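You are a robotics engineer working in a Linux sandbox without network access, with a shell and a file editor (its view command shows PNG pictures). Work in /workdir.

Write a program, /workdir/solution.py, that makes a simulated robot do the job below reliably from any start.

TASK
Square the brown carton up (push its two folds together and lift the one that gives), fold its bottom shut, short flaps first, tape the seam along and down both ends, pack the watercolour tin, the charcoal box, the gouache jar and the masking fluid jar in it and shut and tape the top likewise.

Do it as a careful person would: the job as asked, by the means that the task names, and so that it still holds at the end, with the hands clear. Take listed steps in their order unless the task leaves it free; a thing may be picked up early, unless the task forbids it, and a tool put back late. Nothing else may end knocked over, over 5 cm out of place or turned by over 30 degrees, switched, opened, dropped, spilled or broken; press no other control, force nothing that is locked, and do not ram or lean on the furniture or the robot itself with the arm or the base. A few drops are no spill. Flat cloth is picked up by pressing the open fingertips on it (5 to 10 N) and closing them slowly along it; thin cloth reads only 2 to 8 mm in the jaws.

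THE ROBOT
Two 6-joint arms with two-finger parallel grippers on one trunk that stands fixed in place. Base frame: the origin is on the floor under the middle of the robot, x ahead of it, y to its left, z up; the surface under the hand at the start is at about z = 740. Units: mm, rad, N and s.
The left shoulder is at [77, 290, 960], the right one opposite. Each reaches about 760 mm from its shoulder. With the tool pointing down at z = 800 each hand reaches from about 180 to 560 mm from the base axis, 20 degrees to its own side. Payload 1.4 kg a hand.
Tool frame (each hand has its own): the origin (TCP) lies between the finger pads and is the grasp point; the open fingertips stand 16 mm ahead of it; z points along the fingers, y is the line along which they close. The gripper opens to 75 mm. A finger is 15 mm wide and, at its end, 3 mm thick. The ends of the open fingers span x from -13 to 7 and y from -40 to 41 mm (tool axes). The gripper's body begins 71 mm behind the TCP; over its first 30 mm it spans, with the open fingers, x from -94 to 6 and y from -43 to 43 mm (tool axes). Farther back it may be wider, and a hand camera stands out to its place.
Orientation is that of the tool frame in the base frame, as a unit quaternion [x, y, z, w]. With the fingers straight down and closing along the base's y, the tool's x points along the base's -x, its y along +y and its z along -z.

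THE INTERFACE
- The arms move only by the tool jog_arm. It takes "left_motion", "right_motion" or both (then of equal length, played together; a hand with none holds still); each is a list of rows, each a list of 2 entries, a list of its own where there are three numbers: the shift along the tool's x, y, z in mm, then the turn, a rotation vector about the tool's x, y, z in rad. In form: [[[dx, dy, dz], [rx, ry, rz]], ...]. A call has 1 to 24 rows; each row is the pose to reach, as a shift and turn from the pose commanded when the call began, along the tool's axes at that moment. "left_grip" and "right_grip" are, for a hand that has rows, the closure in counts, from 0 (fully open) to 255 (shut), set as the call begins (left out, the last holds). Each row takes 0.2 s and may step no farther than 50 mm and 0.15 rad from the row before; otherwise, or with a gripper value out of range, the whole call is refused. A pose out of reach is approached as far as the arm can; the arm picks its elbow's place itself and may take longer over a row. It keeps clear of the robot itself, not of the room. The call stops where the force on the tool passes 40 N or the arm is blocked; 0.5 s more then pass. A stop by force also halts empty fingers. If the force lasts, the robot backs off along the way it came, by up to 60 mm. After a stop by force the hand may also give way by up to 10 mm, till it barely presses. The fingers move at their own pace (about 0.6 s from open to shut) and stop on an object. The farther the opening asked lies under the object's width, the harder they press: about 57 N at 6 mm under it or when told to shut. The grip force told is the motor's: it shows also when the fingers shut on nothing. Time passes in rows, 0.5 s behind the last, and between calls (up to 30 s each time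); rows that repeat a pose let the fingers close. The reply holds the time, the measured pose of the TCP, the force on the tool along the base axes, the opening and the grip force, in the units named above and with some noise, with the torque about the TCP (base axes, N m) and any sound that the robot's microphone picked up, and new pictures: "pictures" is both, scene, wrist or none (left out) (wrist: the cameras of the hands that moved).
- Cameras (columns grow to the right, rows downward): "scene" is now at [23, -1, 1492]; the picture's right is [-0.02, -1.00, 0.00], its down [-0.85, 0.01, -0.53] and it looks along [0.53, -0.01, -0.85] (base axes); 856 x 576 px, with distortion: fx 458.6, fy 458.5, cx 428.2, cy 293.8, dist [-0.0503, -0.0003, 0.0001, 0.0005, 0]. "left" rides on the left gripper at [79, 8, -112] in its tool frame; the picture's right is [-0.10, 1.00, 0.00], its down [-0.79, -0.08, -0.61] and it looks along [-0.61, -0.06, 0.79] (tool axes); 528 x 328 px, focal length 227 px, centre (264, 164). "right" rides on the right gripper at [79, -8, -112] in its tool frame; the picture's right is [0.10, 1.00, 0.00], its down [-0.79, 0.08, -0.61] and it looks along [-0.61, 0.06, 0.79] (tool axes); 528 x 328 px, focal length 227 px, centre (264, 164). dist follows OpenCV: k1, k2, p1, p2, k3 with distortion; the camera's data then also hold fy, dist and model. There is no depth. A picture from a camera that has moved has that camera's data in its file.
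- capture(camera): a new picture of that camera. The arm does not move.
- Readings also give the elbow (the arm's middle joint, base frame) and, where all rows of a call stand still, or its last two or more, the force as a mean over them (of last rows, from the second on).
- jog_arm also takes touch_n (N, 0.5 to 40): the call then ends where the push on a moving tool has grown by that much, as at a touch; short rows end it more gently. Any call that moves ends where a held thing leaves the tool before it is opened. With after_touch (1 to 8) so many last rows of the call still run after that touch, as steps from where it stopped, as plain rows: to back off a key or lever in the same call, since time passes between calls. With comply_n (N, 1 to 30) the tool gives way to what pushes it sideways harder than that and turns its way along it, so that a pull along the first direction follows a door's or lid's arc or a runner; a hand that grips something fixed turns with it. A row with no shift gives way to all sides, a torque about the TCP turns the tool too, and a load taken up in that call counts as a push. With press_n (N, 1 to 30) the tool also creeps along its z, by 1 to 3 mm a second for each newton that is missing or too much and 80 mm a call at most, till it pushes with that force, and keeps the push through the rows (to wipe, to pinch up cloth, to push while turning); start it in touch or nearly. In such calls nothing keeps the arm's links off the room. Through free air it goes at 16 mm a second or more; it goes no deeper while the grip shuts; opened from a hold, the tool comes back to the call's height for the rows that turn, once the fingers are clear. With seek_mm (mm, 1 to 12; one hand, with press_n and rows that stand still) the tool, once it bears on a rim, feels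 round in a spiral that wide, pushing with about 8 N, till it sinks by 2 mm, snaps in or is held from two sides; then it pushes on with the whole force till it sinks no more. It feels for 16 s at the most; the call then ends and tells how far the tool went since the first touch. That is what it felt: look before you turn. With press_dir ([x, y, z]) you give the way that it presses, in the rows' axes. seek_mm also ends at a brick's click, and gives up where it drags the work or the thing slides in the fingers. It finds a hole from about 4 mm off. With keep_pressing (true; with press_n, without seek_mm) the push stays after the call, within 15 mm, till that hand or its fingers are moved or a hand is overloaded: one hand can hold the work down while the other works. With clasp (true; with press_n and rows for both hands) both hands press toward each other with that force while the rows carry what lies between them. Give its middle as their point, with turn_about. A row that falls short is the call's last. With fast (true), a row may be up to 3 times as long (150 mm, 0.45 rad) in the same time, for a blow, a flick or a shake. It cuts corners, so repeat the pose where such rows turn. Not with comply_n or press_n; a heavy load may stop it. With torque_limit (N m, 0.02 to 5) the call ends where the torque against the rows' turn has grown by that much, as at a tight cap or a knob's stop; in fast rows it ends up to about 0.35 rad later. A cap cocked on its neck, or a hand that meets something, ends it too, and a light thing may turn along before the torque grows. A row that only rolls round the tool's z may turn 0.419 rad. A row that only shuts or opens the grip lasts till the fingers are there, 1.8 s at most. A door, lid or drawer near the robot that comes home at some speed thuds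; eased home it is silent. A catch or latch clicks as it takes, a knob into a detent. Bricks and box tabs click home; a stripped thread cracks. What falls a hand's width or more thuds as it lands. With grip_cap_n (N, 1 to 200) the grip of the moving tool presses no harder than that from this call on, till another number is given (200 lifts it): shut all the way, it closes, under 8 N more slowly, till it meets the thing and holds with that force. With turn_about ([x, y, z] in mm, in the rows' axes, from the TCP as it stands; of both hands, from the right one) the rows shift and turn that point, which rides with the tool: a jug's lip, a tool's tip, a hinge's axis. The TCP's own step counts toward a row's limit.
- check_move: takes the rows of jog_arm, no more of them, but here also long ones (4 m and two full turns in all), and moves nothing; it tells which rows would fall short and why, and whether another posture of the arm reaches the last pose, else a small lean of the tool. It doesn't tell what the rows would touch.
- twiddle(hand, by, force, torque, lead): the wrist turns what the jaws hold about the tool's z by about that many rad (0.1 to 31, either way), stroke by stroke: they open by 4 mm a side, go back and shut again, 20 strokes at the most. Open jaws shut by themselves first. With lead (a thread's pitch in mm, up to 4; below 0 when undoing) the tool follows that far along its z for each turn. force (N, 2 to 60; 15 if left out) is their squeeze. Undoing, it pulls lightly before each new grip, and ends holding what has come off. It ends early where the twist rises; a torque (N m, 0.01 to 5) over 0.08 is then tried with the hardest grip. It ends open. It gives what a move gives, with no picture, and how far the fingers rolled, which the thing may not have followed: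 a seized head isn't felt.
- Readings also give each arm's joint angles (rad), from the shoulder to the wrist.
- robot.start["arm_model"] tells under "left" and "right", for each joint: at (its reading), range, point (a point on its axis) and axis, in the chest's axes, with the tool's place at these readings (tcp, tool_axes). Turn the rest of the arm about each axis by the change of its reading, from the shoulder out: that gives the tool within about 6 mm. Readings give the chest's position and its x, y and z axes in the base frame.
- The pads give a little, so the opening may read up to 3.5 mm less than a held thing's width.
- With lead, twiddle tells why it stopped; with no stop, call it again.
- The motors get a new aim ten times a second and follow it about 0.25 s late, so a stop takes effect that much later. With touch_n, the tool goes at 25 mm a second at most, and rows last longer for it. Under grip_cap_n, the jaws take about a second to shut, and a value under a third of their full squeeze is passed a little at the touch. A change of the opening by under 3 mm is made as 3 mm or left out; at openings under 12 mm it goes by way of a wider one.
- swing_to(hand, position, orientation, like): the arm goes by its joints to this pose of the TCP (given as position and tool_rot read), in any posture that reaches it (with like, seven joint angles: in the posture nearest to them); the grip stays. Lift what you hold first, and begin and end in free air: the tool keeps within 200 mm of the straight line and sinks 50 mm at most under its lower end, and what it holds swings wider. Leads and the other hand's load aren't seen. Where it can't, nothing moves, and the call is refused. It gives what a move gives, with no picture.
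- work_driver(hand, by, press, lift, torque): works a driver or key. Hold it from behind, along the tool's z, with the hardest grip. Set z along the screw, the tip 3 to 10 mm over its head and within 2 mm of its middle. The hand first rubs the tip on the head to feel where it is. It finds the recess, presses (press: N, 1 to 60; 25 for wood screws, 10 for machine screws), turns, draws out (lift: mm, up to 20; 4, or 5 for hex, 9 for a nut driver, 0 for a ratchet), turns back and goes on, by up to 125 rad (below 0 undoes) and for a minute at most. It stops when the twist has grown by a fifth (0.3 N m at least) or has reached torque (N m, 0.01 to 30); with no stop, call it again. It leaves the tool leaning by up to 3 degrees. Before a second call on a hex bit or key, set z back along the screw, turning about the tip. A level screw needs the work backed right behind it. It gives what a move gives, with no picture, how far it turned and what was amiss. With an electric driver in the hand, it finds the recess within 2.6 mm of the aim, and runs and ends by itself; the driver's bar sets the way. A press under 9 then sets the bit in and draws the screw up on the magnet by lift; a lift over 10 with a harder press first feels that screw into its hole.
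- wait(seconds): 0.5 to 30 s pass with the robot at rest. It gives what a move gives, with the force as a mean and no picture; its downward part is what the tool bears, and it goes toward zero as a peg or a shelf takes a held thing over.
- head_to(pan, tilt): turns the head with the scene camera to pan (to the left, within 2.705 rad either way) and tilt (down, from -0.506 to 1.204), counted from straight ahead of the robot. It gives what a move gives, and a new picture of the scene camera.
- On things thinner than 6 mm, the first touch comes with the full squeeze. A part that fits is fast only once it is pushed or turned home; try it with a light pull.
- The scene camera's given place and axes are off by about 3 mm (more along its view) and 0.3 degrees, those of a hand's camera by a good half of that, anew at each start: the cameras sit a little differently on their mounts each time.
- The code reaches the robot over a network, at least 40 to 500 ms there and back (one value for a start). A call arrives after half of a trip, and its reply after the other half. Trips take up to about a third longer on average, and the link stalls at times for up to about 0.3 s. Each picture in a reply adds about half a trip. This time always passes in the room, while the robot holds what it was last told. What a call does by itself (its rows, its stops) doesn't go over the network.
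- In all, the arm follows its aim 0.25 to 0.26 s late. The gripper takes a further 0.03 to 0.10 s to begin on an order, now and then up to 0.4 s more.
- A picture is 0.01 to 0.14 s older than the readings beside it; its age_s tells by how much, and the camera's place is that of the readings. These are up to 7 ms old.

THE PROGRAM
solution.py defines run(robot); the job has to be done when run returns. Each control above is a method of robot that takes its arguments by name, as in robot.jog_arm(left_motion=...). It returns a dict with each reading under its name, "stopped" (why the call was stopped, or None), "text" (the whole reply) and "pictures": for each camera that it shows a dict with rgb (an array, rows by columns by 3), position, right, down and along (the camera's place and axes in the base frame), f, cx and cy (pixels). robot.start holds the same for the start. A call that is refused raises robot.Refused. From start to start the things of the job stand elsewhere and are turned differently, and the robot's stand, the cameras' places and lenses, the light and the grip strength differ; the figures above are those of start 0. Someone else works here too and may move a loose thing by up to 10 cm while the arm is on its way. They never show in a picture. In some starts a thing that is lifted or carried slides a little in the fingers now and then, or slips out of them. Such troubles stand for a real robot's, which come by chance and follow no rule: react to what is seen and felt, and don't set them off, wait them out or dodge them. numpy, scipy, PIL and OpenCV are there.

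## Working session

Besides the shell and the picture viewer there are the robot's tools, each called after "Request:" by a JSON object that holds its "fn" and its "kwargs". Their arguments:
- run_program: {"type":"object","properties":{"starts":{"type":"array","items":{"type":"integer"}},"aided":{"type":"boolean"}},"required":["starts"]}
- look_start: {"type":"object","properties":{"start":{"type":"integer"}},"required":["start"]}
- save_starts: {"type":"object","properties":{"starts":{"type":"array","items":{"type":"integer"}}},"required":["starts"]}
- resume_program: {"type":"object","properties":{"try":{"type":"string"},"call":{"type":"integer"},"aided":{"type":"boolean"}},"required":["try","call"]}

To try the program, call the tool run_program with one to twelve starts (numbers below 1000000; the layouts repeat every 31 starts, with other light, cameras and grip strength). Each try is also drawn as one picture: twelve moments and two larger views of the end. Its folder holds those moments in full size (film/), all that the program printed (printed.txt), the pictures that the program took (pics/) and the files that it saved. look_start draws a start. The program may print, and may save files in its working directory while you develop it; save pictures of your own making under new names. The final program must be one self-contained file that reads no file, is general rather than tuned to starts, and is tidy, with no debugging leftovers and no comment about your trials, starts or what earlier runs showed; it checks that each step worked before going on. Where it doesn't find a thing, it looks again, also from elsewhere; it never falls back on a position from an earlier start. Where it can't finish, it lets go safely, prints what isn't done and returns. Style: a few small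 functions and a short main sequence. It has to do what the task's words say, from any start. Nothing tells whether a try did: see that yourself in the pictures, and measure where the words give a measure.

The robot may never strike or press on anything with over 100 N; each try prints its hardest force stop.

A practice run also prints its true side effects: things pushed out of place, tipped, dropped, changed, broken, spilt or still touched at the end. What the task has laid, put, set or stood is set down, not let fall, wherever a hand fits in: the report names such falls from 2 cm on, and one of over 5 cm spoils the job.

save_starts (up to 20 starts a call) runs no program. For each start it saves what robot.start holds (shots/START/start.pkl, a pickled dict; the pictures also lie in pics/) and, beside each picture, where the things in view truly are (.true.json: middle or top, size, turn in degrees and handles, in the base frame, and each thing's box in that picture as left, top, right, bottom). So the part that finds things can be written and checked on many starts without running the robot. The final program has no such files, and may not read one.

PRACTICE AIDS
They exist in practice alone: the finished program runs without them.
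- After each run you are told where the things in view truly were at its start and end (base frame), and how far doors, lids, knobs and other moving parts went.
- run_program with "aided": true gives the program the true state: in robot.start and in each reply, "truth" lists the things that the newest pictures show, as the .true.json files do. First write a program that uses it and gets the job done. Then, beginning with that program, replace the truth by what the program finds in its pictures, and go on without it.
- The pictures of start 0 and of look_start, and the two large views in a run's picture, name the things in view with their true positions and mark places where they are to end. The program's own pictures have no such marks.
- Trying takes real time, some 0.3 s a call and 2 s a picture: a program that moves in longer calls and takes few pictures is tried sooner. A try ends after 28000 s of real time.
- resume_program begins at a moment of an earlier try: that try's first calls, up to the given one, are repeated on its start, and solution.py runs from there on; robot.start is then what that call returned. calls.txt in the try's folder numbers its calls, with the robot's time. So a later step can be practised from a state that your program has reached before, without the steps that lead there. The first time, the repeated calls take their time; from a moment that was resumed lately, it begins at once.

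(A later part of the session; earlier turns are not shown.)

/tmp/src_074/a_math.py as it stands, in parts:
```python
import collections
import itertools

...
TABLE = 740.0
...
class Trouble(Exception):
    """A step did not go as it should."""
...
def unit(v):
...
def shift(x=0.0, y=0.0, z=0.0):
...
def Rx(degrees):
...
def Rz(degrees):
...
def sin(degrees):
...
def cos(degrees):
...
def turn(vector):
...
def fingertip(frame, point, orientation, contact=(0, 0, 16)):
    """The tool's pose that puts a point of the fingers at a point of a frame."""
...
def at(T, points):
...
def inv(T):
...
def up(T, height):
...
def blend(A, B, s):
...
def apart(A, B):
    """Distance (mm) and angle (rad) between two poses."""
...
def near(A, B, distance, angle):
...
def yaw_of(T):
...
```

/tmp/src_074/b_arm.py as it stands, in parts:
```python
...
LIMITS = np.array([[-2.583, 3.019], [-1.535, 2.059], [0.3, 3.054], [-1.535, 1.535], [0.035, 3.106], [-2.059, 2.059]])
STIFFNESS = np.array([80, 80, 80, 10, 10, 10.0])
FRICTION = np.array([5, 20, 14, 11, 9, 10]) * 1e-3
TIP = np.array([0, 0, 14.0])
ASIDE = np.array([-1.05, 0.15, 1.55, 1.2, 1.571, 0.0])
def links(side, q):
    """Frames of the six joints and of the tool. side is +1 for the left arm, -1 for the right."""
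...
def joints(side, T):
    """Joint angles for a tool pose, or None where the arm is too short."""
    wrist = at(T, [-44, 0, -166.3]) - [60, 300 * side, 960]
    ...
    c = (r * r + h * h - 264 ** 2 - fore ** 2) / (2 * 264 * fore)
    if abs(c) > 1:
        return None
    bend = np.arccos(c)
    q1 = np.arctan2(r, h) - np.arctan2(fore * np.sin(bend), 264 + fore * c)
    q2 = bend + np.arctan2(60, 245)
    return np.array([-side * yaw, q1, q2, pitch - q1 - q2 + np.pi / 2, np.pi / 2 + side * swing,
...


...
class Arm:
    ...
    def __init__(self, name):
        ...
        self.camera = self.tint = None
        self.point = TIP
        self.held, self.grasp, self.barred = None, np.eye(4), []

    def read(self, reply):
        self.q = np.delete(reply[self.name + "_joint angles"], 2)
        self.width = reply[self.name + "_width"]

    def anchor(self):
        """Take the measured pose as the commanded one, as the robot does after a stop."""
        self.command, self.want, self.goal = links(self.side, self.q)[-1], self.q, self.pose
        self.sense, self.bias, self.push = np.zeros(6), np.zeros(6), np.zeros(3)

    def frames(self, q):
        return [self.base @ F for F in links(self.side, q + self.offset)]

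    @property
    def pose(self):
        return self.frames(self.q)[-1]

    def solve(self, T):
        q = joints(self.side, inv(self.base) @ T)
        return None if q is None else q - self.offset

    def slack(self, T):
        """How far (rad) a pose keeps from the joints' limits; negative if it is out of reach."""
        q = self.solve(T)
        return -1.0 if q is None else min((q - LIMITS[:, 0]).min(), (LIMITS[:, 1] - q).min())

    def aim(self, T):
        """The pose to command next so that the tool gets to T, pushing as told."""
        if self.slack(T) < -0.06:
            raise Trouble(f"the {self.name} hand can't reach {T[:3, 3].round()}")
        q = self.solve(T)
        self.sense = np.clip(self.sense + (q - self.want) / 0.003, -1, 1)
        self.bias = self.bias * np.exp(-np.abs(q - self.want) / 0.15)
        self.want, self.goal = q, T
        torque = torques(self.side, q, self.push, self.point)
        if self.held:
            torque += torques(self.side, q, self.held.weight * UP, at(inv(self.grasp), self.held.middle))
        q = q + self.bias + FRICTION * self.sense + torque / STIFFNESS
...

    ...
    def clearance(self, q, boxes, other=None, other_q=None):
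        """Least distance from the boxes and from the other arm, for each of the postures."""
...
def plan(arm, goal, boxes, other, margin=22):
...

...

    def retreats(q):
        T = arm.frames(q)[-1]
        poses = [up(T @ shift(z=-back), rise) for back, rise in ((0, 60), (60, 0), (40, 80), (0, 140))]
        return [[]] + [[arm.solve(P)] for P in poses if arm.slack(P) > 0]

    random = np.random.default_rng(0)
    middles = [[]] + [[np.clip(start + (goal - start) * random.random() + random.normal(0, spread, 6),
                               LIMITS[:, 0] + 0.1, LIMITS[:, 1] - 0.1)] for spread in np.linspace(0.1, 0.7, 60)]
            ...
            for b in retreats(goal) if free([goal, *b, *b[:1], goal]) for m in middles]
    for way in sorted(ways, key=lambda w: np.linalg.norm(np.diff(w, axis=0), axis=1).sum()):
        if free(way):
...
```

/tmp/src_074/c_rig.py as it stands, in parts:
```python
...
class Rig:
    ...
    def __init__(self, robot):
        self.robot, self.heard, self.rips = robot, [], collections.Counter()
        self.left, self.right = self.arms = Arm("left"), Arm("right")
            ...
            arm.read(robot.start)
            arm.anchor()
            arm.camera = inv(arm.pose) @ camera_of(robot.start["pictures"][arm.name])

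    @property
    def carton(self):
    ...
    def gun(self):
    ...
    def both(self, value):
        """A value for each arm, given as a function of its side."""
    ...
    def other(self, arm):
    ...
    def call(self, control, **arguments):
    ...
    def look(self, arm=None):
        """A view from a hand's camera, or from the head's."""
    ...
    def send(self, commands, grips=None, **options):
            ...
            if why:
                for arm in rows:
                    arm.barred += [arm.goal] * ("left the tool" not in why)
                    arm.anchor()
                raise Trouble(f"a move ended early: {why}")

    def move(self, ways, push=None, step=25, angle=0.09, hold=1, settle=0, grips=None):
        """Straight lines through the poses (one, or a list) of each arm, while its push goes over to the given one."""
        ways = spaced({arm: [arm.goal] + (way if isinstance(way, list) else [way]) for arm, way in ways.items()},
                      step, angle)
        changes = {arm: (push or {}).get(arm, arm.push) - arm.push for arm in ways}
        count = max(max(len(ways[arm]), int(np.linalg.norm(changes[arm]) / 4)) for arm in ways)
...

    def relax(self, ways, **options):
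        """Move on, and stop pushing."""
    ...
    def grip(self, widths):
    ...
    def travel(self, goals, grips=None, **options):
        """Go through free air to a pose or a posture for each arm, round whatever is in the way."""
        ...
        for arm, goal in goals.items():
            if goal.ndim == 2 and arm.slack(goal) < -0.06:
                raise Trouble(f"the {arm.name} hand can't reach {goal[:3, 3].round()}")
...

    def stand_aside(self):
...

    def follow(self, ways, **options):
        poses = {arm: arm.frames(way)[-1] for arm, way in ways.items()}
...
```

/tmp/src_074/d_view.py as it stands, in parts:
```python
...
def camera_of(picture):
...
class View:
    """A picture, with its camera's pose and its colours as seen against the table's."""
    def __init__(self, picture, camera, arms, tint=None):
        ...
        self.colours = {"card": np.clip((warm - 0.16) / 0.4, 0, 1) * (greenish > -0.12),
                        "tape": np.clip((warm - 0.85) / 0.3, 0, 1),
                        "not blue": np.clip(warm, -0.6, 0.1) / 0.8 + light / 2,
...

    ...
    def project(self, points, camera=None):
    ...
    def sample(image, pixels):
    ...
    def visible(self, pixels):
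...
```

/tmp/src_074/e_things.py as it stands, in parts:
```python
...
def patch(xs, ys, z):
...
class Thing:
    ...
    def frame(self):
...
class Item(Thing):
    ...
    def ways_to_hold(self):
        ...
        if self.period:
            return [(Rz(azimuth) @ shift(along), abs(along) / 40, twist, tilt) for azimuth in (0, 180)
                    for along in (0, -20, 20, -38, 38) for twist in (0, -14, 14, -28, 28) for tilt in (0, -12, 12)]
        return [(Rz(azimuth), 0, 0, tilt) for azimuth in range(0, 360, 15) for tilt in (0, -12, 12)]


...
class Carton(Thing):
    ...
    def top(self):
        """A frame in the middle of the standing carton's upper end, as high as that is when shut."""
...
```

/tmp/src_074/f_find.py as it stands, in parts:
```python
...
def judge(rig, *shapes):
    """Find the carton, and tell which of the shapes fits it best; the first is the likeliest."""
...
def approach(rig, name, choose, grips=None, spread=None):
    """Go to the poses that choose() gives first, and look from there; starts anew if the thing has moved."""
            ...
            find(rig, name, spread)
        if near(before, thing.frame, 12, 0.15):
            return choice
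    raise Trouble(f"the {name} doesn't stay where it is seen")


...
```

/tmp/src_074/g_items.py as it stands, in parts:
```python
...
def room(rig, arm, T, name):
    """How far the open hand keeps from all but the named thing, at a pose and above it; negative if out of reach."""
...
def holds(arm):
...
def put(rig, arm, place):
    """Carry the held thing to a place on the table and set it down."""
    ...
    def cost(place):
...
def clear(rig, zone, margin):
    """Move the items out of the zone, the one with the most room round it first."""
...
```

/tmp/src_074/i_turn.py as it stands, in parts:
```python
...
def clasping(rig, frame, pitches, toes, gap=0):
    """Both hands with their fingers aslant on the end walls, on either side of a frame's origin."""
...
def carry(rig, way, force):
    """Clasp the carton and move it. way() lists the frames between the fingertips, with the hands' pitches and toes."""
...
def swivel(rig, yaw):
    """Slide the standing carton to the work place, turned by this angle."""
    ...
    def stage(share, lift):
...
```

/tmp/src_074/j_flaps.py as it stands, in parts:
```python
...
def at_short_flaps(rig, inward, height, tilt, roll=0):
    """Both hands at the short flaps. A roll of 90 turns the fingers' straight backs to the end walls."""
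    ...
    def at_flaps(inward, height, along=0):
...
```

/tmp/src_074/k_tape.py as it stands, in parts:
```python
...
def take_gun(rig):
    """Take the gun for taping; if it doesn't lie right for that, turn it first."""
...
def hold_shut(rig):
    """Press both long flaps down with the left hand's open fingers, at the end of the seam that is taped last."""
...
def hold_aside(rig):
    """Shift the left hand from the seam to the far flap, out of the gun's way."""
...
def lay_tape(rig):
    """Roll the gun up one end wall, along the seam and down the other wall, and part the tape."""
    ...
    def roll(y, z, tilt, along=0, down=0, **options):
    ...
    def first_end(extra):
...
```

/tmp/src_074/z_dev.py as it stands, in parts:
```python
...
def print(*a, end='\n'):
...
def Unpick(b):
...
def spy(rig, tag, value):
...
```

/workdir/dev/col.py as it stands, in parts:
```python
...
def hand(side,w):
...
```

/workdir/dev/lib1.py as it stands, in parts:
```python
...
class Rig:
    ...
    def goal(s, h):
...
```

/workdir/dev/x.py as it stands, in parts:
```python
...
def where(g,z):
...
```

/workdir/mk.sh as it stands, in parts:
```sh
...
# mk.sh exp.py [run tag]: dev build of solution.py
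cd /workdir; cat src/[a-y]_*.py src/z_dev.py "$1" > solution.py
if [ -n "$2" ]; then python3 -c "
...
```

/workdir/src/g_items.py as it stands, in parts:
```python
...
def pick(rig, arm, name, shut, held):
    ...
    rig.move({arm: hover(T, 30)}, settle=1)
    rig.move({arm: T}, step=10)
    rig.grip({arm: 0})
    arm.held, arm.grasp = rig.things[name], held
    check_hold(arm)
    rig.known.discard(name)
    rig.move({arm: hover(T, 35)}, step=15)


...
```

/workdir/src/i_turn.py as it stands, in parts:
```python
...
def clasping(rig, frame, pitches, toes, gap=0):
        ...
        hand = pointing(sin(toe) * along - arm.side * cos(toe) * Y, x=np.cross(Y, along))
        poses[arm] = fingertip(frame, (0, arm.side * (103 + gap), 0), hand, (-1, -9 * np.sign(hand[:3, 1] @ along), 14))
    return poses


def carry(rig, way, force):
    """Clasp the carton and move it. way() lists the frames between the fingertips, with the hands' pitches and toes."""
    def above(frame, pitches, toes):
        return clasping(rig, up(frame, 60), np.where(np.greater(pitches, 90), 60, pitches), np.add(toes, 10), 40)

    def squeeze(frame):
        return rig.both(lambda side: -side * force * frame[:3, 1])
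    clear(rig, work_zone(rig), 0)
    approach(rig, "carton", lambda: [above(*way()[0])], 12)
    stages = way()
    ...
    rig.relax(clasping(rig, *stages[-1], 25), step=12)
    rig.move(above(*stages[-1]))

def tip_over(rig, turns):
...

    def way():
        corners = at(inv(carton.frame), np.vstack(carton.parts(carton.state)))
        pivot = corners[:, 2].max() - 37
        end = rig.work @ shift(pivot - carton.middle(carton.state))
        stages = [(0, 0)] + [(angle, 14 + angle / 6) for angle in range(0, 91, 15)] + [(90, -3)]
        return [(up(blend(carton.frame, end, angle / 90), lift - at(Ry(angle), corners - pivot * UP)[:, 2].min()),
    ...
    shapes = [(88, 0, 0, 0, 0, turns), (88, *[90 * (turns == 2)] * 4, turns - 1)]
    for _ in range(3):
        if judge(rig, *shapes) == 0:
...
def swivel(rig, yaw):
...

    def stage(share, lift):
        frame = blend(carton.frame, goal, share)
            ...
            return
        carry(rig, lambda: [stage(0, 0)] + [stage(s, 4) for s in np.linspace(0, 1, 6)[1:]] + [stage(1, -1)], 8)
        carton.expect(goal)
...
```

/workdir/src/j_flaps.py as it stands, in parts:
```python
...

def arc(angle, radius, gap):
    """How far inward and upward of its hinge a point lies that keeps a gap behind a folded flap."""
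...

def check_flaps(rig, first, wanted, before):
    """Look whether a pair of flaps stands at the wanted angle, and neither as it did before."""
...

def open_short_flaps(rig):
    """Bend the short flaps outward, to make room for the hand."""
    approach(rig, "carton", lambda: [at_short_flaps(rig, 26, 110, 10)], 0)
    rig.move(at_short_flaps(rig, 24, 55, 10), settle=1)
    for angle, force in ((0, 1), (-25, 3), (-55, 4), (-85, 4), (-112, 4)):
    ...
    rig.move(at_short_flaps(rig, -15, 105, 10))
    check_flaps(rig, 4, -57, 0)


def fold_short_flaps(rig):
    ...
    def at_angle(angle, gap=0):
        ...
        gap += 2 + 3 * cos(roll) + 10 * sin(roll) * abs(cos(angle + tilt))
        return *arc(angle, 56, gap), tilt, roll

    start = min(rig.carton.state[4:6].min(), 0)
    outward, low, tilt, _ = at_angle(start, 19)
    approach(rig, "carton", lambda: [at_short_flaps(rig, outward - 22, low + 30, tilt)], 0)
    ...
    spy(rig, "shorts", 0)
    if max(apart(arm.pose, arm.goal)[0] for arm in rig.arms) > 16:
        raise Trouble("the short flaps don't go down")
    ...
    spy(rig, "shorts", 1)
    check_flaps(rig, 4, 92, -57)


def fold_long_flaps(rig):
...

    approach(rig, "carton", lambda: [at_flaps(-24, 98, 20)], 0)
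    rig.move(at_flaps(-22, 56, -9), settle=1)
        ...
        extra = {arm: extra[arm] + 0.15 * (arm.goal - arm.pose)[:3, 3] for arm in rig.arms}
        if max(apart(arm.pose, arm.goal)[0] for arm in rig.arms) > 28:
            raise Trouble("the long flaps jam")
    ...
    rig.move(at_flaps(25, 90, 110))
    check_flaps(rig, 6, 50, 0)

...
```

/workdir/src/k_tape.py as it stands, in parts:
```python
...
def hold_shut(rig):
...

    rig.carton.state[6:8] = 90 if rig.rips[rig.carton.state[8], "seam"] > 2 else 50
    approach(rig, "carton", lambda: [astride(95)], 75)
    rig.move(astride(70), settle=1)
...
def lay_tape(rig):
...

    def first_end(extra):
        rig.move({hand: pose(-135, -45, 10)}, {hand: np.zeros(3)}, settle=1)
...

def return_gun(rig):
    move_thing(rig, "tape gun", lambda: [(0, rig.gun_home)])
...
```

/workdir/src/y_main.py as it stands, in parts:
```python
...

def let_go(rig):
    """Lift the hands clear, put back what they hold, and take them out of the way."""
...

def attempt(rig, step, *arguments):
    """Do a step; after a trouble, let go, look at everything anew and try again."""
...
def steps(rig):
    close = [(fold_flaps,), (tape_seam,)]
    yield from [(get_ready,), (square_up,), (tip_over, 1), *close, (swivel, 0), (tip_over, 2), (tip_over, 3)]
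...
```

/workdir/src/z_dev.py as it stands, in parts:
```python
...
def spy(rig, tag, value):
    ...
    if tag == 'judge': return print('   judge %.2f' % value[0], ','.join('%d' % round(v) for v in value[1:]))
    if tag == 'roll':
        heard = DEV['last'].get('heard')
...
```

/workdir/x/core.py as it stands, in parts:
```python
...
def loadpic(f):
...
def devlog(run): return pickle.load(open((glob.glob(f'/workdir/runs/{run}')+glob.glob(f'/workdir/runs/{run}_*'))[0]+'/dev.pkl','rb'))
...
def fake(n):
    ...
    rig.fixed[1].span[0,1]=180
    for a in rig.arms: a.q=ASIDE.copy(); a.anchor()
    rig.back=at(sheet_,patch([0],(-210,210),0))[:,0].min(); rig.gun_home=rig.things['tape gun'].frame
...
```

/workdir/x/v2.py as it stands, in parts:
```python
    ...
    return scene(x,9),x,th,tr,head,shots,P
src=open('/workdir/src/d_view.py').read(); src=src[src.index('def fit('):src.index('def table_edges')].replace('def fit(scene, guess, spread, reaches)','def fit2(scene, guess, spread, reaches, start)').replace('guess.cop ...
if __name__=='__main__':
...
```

```bash
cd /workdir; cat > x/e1.py <<'E'
from ed import sub
sub('b_arm.py',
'''    """Joint angles for a tool pose, or None where the arm is too short."""''',
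'''    """Joint angles for a tool pose. Where the arm is too short, its elbow bends backward by 0.01 rad for each mm."""''',
('    if abs(c) > 1:','    q1 ='),
'''    bend = np.arccos(max(c, -1)) if c < 1 else (264 + fore - np.hypot(r, h)) / 100
''',
'q2 = bend + np.arctan2(60, 245)','q2 = bend + STRAIGHT',
'STIFFNESS = ','STRAIGHT = np.arctan2(60, 245)\nSTIFFNESS = ',
'264 + fore * c)','264 + fore * np.cos(bend))',
('    def anchor(self):','    def frames'),
'''    def anchor(self):
        """Take the measured pose as the commanded one, as the robot does after a stop."""
        self.command = links(self.side, self.q)[-1]

    def rest(self):
        """Give up the goal and the push, and go on from where the hand is."""
        self.want, self.goal, self.point = self.q, self.pose, TIP
        self.sense, self.bias, self.push = np.zeros(6), np.zeros(6), np.zeros(3)

''',
'''        self.point = TIP
        self.held,''','''        self.held,''',
'''        self.width = reply[self.name + "_width"]
''','''        self.width, self.squeeze = reply[self.name + "_width"], reply[self.name + "_grip_force"]
''',
('    def solve(self, T):','    def aim('),
'''    def solve(self, T):
        return joints(self.side, inv(self.base) @ T) - self.offset

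    def slack(self, T):
        """How far a pose keeps from the joints' limits (rad) and from full stretch (dm); negative if out of reach."""
        q = self.solve(T)
        bend, above = q[2] + self.offset[2] - STRAIGHT, q - LIMITS[:, 0]
        above[2] = 0.02 + (5.16 * (1 - np.cos(bend / 2)) if bend > 0 else bend)
        return min(above.min(), (LIMITS[:, 1] - q).min())

    def eased(self, T):
        """The pose, turned about the fingertips as little as it takes to bring it within reach."""
        axes = [unit(axis) for axis in itertools.product((-1, 0, 1), repeat=3) if any(axis)]
        for _ in range(8):
            if self.slack(T) > 0.03:
                break
            T = max((T @ shift(*TIP) @ turn(0.05 * axis) @ shift(*-TIP) for axis in axes), key=self.slack)
        return T

''',
'for back, rise in ((0, 60), (60, 0), (40, 80), (0, 140))]','for back, rise in ((0, 30), (0, 60), (60, 0), (40, 80), (0, 140))]',
('    random = np.random.default_rng(0)','    middles ='),
'''    def cost(way):
        highest = max(arm.frames(q)[-1][2, 3] for q in way) if arm.held else 0
        return np.linalg.norm(np.diff(way, axis=0), axis=1).sum() + highest / 60

    random = np.random.default_rng(0)
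''',
'key=lambda w: np.linalg.norm(np.diff(w, axis=0), axis=1).sum()):','key=cost):')
sub('c_rig.py',
'self.robot, self.heard, self.rips = robot, [], collections.Counter()','self.robot, self.heard = robot, []',
'''            arm.anchor()
            arm.camera''','''            arm.anchor()
            arm.rest()
            arm.camera''',
('            if why:\n','    def move('),
'''            if why:
                for arm in rows:
                    arm.anchor()
                if "blocked" in why and all(near(arm.pose, arm.goal, 16, 0.1) for arm in rows):
                    return
                for arm in rows:
                    arm.barred += [arm.goal] * ("left the tool" not in why)
                raise Trouble(f"a move ended early: {why}")

''',
'''            if goal.ndim == 2 and arm.slack(goal) < -0.06:''','''            if goal.ndim == 2 and arm.slack(goal) < -0.06:''',
'''    def follow(self''','''    def confirm(self, arm):
        """Tell the robot outright which pose is commanded, since rows only count from there."""
        self.call("swing_to", hand=arm.name, position=arm.command[:3, 3].tolist(),
                  orientation=Rotation.from_matrix(arm.command[:3, :3]).as_quat().tolist(),
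                  like=np.insert(arm.q, 2, 0).tolist())

    def follow(self''')
sub('a_math.py','import collections\n','')
sub('e_things.py',
('            return [(Rz(azimuth) @ shift(along)','        return [(Rz(azimuth), 0'),
'''            twists = (0, -14, 14) + (-28, 28) * (self.width < 45)
            return [(Rz(azimuth) @ shift(along), abs(along) / 40, twist, tilt) for azimuth in (0, 180)
                    for along in (0, -20, 20, -38, 38) for twist in twists for tilt in (0, -12, 12)]
''')
sub('d_view.py','''"tape": np.clip((warm - 0.85) / 0.3, 0, 1),''','''"warm": warm,''')
sub('f_find.py','''        if near(before, thing.frame, 12, 0.15):
            return choice
''','''        if near(before, thing.frame, 12, 0.15):
            return choice
        spy(rig, "moved", (name, apart(before, thing.frame)))
''')
sub('g_items.py','''    rig.move({arm: T}, step=10)
    rig.grip({arm: 0})
''','''    rig.move({arm: T}, step=10)
    if not near(arm.pose, T, 18, 0.12):
        arm.barred.append(T)
        raise Trouble(f"the fingers don't get round the {name}")
    rig.grip({arm: 0})
''')
sub('i_turn.py',
'''        poses[arm] = fingertip(frame, (0, arm.side * (103 + gap), 0), hand, (-1, -9 * np.sign(hand[:3, 1] @ along), 14))
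    return poses
''','''        contact = -1, -9 * np.sign(hand[:3, 1] @ along), 14
        poses[arm] = arm.eased(fingertip(frame, (0, arm.side * (103 + gap), 0), hand, contact))
    return poses


def above(rig, frame, pitches, toes):
    """Both hands clear of the end walls and looking at them."""
    return clasping(rig, up(frame, 60), np.where(np.greater(pitches, 90), 60, pitches), np.add(toes, 10), 40)


def standing_clasp(rig, frame, lift=0):
    """The frame between the fingertips, and the hands' pitches and toes, that hold the standing carton at a frame."""
    turned = np.clip(yaw_of(frame) / 55, 0, 1)
    pitches = 45 + (40 if rig.carton.state[8] == 3 else 15) * turned, 40 - 12 * turned
    return up(frame, rig.carton.top[2, 3] - TABLE - 37 + lift), pitches, (50 + 8 * turned,) * 2
''',
('    def above(frame','    def squeeze'),'',
'[above(*way()[0])]','[above(rig, *way()[0])]',
'rig.move(above(*stages[-1]))','rig.move(above(rig, *stages[-1]))',
('    def stage(share, lift):','    for _ in range(3):'),
'''    def way():
        stages = [(0, 0)] + [(share, 4) for share in np.linspace(0, 1, 6)[1:]] + [(1, -1)]
        return [standing_clasp(rig, blend(carton.frame, goal, share), lift) for share, lift in stages]

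''',
'carry(rig, lambda: [stage(0, 0)] + [stage(s, 4) for s in np.linspace(0, 1, 6)[1:]] + [stage(1, -1)], 8)','carry(rig, way, 7.5)')
sub('j_flaps.py',
'def arc(','SHORT, LONG = 4, 6\n\n\ndef arc(',
('def check_flaps','def open_short_flaps'),
'''def flaps_at(rig, pair, *angles):
    """Look at the carton; tells whether both flaps of a pair stand at the first of the angles rather than another."""
    shapes = np.tile(rig.carton.state[3:], (len(angles) ** 2, 1))
    shapes[:, pair - 3:pair - 1] = list(itertools.product(angles, repeat=2))
    return judge(rig, *shapes) == 0


''',
'''    approach(rig, "carton", lambda: [at_short_flaps(rig, 26, 110, 10)], 0)
''','''    flaps_at(rig, SHORT, 0, -57)
    approach(rig, "carton", lambda: [at_short_flaps(rig, 26, 110, 10)], 0)
''',
'''    check_flaps(rig, 4, -57, 0)
''','''    if not flaps_at(rig, SHORT, -57, 0):
        raise Trouble("a short flap doesn't stay open")
''',
'return *arc(angle, 56, gap), tilt, roll','return *arc(angle, np.interp(angle, (-30, 40), (47, 56)), gap), tilt, roll',
'''    start = min(rig.carton.state[4:6].min(), 0)
''','''    start = -57 * (rig.carton.state[8] == 3)
    flaps_at(rig, SHORT, start, -25, 92)
''',
'if max(apart(arm.pose, arm.goal)[0] for arm in rig.arms) > 16:','if max(np.hypot(*(arm.pose - arm.goal)[1:3, 3]) for arm in rig.arms) > 16:',
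'''    check_flaps(rig, 4, 92, -57)
''','''    if not flaps_at(rig, SHORT, 92, -40):
        raise Trouble("a short flap doesn't stay shut")
''',
('    approach(rig, "carton", lambda: [at_flaps(-24, 98, 20)], 0)','        if max(apart(arm.pose, arm.goal)[0] for arm in rig.arms) > 28'),
'''    flaps_at(rig, LONG, 0, 40)
    if not near(rig.carton.frame, rig.work, 60, 0.25):
        swivel(rig, 0)
    approach(rig, "carton", lambda: [at_flaps(-24, 98, 20)], 0)
    rig.move(at_flaps(-22, 56, -9), settle=1)
    extra = dict.fromkeys(rig.arms, 0.0)
    for angle, radius, force in ((0, 56, 1), (8, 56, 4), (18, 55, 5.5), (30, 52, 6.5), (42, 48, 6.5), (55, 45, 6),
                                 (68, 44, 6), (80, 46, 6), (92, 50, 7)):
        across = rig.both(lambda side: rig.carton.frame[:3, :3] @ (side * cos(angle), 0, -sin(angle)))
        rig.move(at_flaps(*arc(angle, radius, 6), np.interp(angle, (0, 50, 90), (-9, 0, 7))),
                 {arm: (force + extra[arm]) * across[arm] for arm in rig.arms}, step=10)
        spy(rig, "longs", angle)
        extra = {arm: 0.6 * extra[arm] + 0.15 * (arm.goal - arm.pose)[:3, 3] @ across[arm] for arm in rig.arms}
''',
('    check_flaps(rig, 6, 50, 0)',None),
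'''    if not flaps_at(rig, LONG, 50, 0):
        raise Trouble("a long flap doesn't stay bent")
''')
sub('k_tape.py',
'''    rig.carton.state[6:8] = 90 if rig.rips[rig.carton.state[8], "seam"] > 2 else 50
''','',
('    def first_end(extra):','def return_gun'),
'''    def hop(*points):
        rig.relax({hand: [pose(*point) for point in points]}, step=12, settle=1)

    rig.travel({hand: pose(-175, 0, 10)})
    rig.heard.clear()
    hop((-132, -48, 10))
    roll(-114, -48, 10, 1)
    start = roll(-114, -48, 10, 5.5, hold=3)[1] + 19
    for z in range(-16, 5, 4):
        if roll(-114, z, 10, 4.5)[2] > -12:
            break
    if "rip" not in rig.heard:
        raise Trouble("no tape comes off the roll")
    hop((-124, -5, 10), (-120, 26, 5), (start, 24, 5))
    roll(start, 12, 5, 0, 1)
    roll(start, 12, 5, 0, 5)
    roll(-15, 12, -10, 0.5, 5)
    hold_aside(rig)
    roll(50, 12, -30, 0.5, 5)
    roll(start + 175, 12, -50, 0.5, 4.5)
    level = roll(start + 191, 12, -56, 0.5, 3.5)[2] - 12
    hop((start + 195, level + 26, -56), (start + 226, level + 22, -56))
    hop((start + 224, level - 11, -56))
    roll(start + 209, level - 11, -56, -1)
    roll(start + 209, level - 11, -56, -5.5, hold=2)
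    roll(start + 209, level - 48, -56, -5.5)
    roll(start + 209, level - 9, -56, -3)
    roll(start + 228, level - 9, -56)
    rig.move({hand: [pose(140, 50, -25), pose(-100, 80, 0)]})
    spy(rig, "parted", 0)


def tape_shows(view, frame):
    """How much warmer the middle of a stretch of the tape's way looks than the card on either side."""
    middle, sides = (view.project(at(frame, patch(xs, (-3, 0, 3), 0))) for xs in (range(-12, 13, 6), (-52, -40, 40, 52)))
    if unit(view.camera[:3, 3] - frame[:3, 3]) @ frame[:3, 2] < 0.2 or not view.visible(middle).all():
        return 0
    beside = view.sample(view.colours["warm"], sides)[view.visible(sides)]
    return np.median(view.sample(view.colours["warm"], middle)) - np.median(beside) if len(beside) > 3 else 0


def check_tape(rig):
    """Look whether the tape runs all along the seam and down both end walls."""
    if not flaps_at(rig, LONG, 90, 50):
        raise Trouble("the tape doesn't hold the flaps shut")
    views = [rig.look()]
    approach(rig, "carton", lambda: [above(rig, *standing_clasp(rig, rig.carton.frame))], 12)
    views += [rig.look(arm) for arm in rig.arms]
    stretches = [shift(y=y) for y in range(-90, 91, 20)]
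    stretches += [shift(0, 103 * side, z) @ Rx(-90 * side) for side in (1, -1) for z in (-14, -31)]
    shows = [max(tape_shows(view, rig.carton.top @ stretch) for view in views) for stretch in stretches]
    spy(rig, "tape", shows)
    if min(shows) < 0.15:
        raise Trouble("the tape has a gap")


def tape_seam(rig):
    flaps_at(rig, LONG, 50, 90)
    swivel(rig, 53)
    take_gun(rig)
    hold_shut(rig)
    lay_tape(rig)
    rig.relax({rig.left: up(rig.left.goal, 60)})
    put(rig, rig.right, rig.gun.frame)
    rig.right.point = TIP
    check_tape(rig)


''')
sub('y_main.py',
('def let_go','def attempt'),
'''def draw_back(rig, arm):
    """Pull the fingers out along their length, and lift the hand, as far as there is room."""
    backs = [arm.goal @ shift(z=-back) for back in (50, 25, 0)]
    ways = [[T, up(T, share * max(30, 950 - T[2, 3]))] for share in (1, 0.6, 0.3, 0) for T in backs]
    for way in ways:
        postures = np.array([arm.q, *map(arm.solve, way)])
        gaps = arm.clearance(postures, rig.fixed, rig.other(arm))
        if min(map(arm.slack, way)) > 0 and gaps.min() >= min(5, gaps[0] - 1):
            return rig.move({arm: way}, step=15)


def let_go(rig):
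    """Stop pushing, draw the hands clear, put back what they hold, and take them out of the way."""
    for arm in rig.arms:
        arm.rest()
        arm.held = arm.held if arm.held and holds(arm) else None
    pinching = {arm: min(arm.width + 10, 75) for arm in rig.arms if arm.squeeze > 15 and arm.width > 1 and not arm.held}
    rig.move({arm: arm.goal for arm in rig.arms}, hold=3, grips=pinching)
    for arm in sorted(rig.arms, key=lambda arm: -arm.goal[2, 3]):
        draw_back(rig, arm)
        rig.confirm(arm)
    for arm in rig.arms:
        if arm.held:
            rig.travel({rig.other(arm): ASIDE})
            put(rig, arm, arm.held.frame)
    rig.stand_aside()


''',
'close = [(fold_flaps,), (tape_seam,)]','close = [(fold_short_flaps,), (fold_long_flaps,), (tape_seam,)]')
sub('z_dev.py',"    if tag == 'roll':","""    if tag == 'moved': return print('  MOVED', value)
    if tag == 'tape': return print('  tape', ' '.join('%.2f' % v for v in value))
    if tag == 'roll':""")
E
cd x && python3 e1.py && cd .. && sed -i 's/a.q=ASIDE.copy(); a.anchor()/a.q=ASIDE.copy(); a.anchor(); a.rest()/' x/core.py && cat > x/t15.py <<'E'
exec(open('/workdir/x/core.py').read())
import base64
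for s,tag in ((0,'5'),(11,'5'),(8,'5'),(3,'5'),(0,'17'),(0,'4'),(8,'4'),(27,'4')):
    D=devlog(f'074_start{s}'); n0,blob=D['snaps'][tag]; rig,_=Unpick(blob)
    P,log=pictures(rundir(f'074_start{s}')); views=[]
    for cam in ('scene','left','right'):
        c=[p for p in P if (n0-3<=p[0]<=n0 if cam=='scene' else n0<p[0]<n0+8) and p[1]==cam]
        if not c: continue
        pic=loadpic(c[0][2])
        for a in rig.arms: a.read(c[0][3])
        arm={'left':rig.left,'right':rig.right}.get(cam)
        views.append(View(pic,arm.pose@arm.camera if arm else camera_of(pic)@rig.head,rig.arms,(arm or rig).tint))
    stretches = [shift(y=y) for y in range(-90, 91, 20)]+[shift(0, 103 * side, z) @ Rx(-90 * side) for side in (1, -1) for z in (-14, -31)]
    for v in views: print(s,tag,' '.join('%3d'%(100*tape_shows(v,rig.carton.top@S)) for S in stretches))
E
python3 x/t15.py
```

```text
0 5  60  56  58  58  58  57  57  58  60  60  42  26   0   0
0 5  20  22  25  26  27  28  30  34  38  43  41  38   0   0
0 5   0   0   0   0   0   0   0   0   0   0   0   0  34  37
11 5  63  63  64  63  60  59  59  62  62  61  75  62   0   0
11 5  23  14  14  12  16  20  25  31  35  35  46  47   0   0
11 5   0   0   0   0   0   0   0   0   0   0   0   0  33  39
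8 5  58  59  58  58  60  58  59  60  60  60  79  70   0   0
8 5  27  25  26  28  30  33  35  39  43  45  46  41   0   0
8 5   0   0   0   0   0   0   0   0   0   0   0   0  30  35
3 5  69  65  66  64  63  61  58  57  59  61  42  30   0   0
0 17  58  57  57  58  57  58  57  58  58  59  26  24   0   0
0 17   0   0   0   0   0   0   0   0   0   0   0   0   0   0
0 4   0  -2   0   0  -2   0   0  -3  -6  -4   0   0   0   0
0 4   0   0   0   0   0   0   0   0   0  -8   0   0   0   0
0 4   0   0   0   0   0   0   0   0   0   0   0   0   0   0
8 4  -1   0  -1   0  -1  -1  -1  -1   0  -4   0   0   0   0
8 4   0   0   0   0   0   0   0   0   0 -10   0   0   0   0
8 4   0   0   0   0   0   0   0   0   0   0   0   0   0   1
27 4   0  -1   0   0   0   0   0  -1   0   0   0   0   0   0
27 4   0   0   0   0   0   0   0   0   0  -6   0   0   0   0
27 4   0   0   0   0   0   0   0   0   0   0   0   0   0  -1
```

```bash
cd /workdir; wc -l src/*.py; cat mk.sh; ls x
```

```text
  147 src/a_math.py
  178 src/b_arm.py
  154 src/c_rig.py
  190 src/d_view.py
  125 src/e_things.py
  180 src/f_find.py
  201 src/g_items.py
  115 src/h_square.py
  107 src/i_turn.py
   97 src/j_flaps.py
  142 src/k_tape.py
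   64 src/l_pack.py
   56 src/y_main.py
  154 src/z_dev.py
 1910 total
#!/bin/bash
# mk.sh exp.py [run tag]: dev build of solution.py
cd /workdir; cat src/[a-y]_*.py src/z_dev.py "$1" > solution.py
if [ -n "$2" ]; then python3 -c "
import pickle,base64,glob
d=(glob.glob('runs/$2')+glob.glob('runs/$2_*'))[0]; n,b=pickle.load(open(d+'/dev.pkl','rb'))['snaps']['$3']; print('resume',d[5:],n)
open('solution.py','a').write('STATE = %r\n'%((n,base64.b64encode(b).decode(),'$3'),))"; else echo "STATE = None" >> solution.py; fi
echo "run = lambda robot: dev_run(robot, experiment)" >> solution.py
python3 -c "import ast;ast.parse(open('solution.py').read())"
a.png
all.py
all2.py
b1.py
cal.pkl
core.py
dry.py
dry2.py
dry3.py
dryall.sh
e1.py
ed.py
f1.py
f2.py
lay.pkl
lay.py
lay2.py
lg.py
t1.py
t10.py
t11.py
t12.py
t13.py
t14.py
t15.py
t2.py
t3.py
t4.py
t5.py
t6.py
t7.py
t8.py
t9.py
v1.py
v2.py
v3.py
x1.py
x2.py
x3.py
x4.py
```

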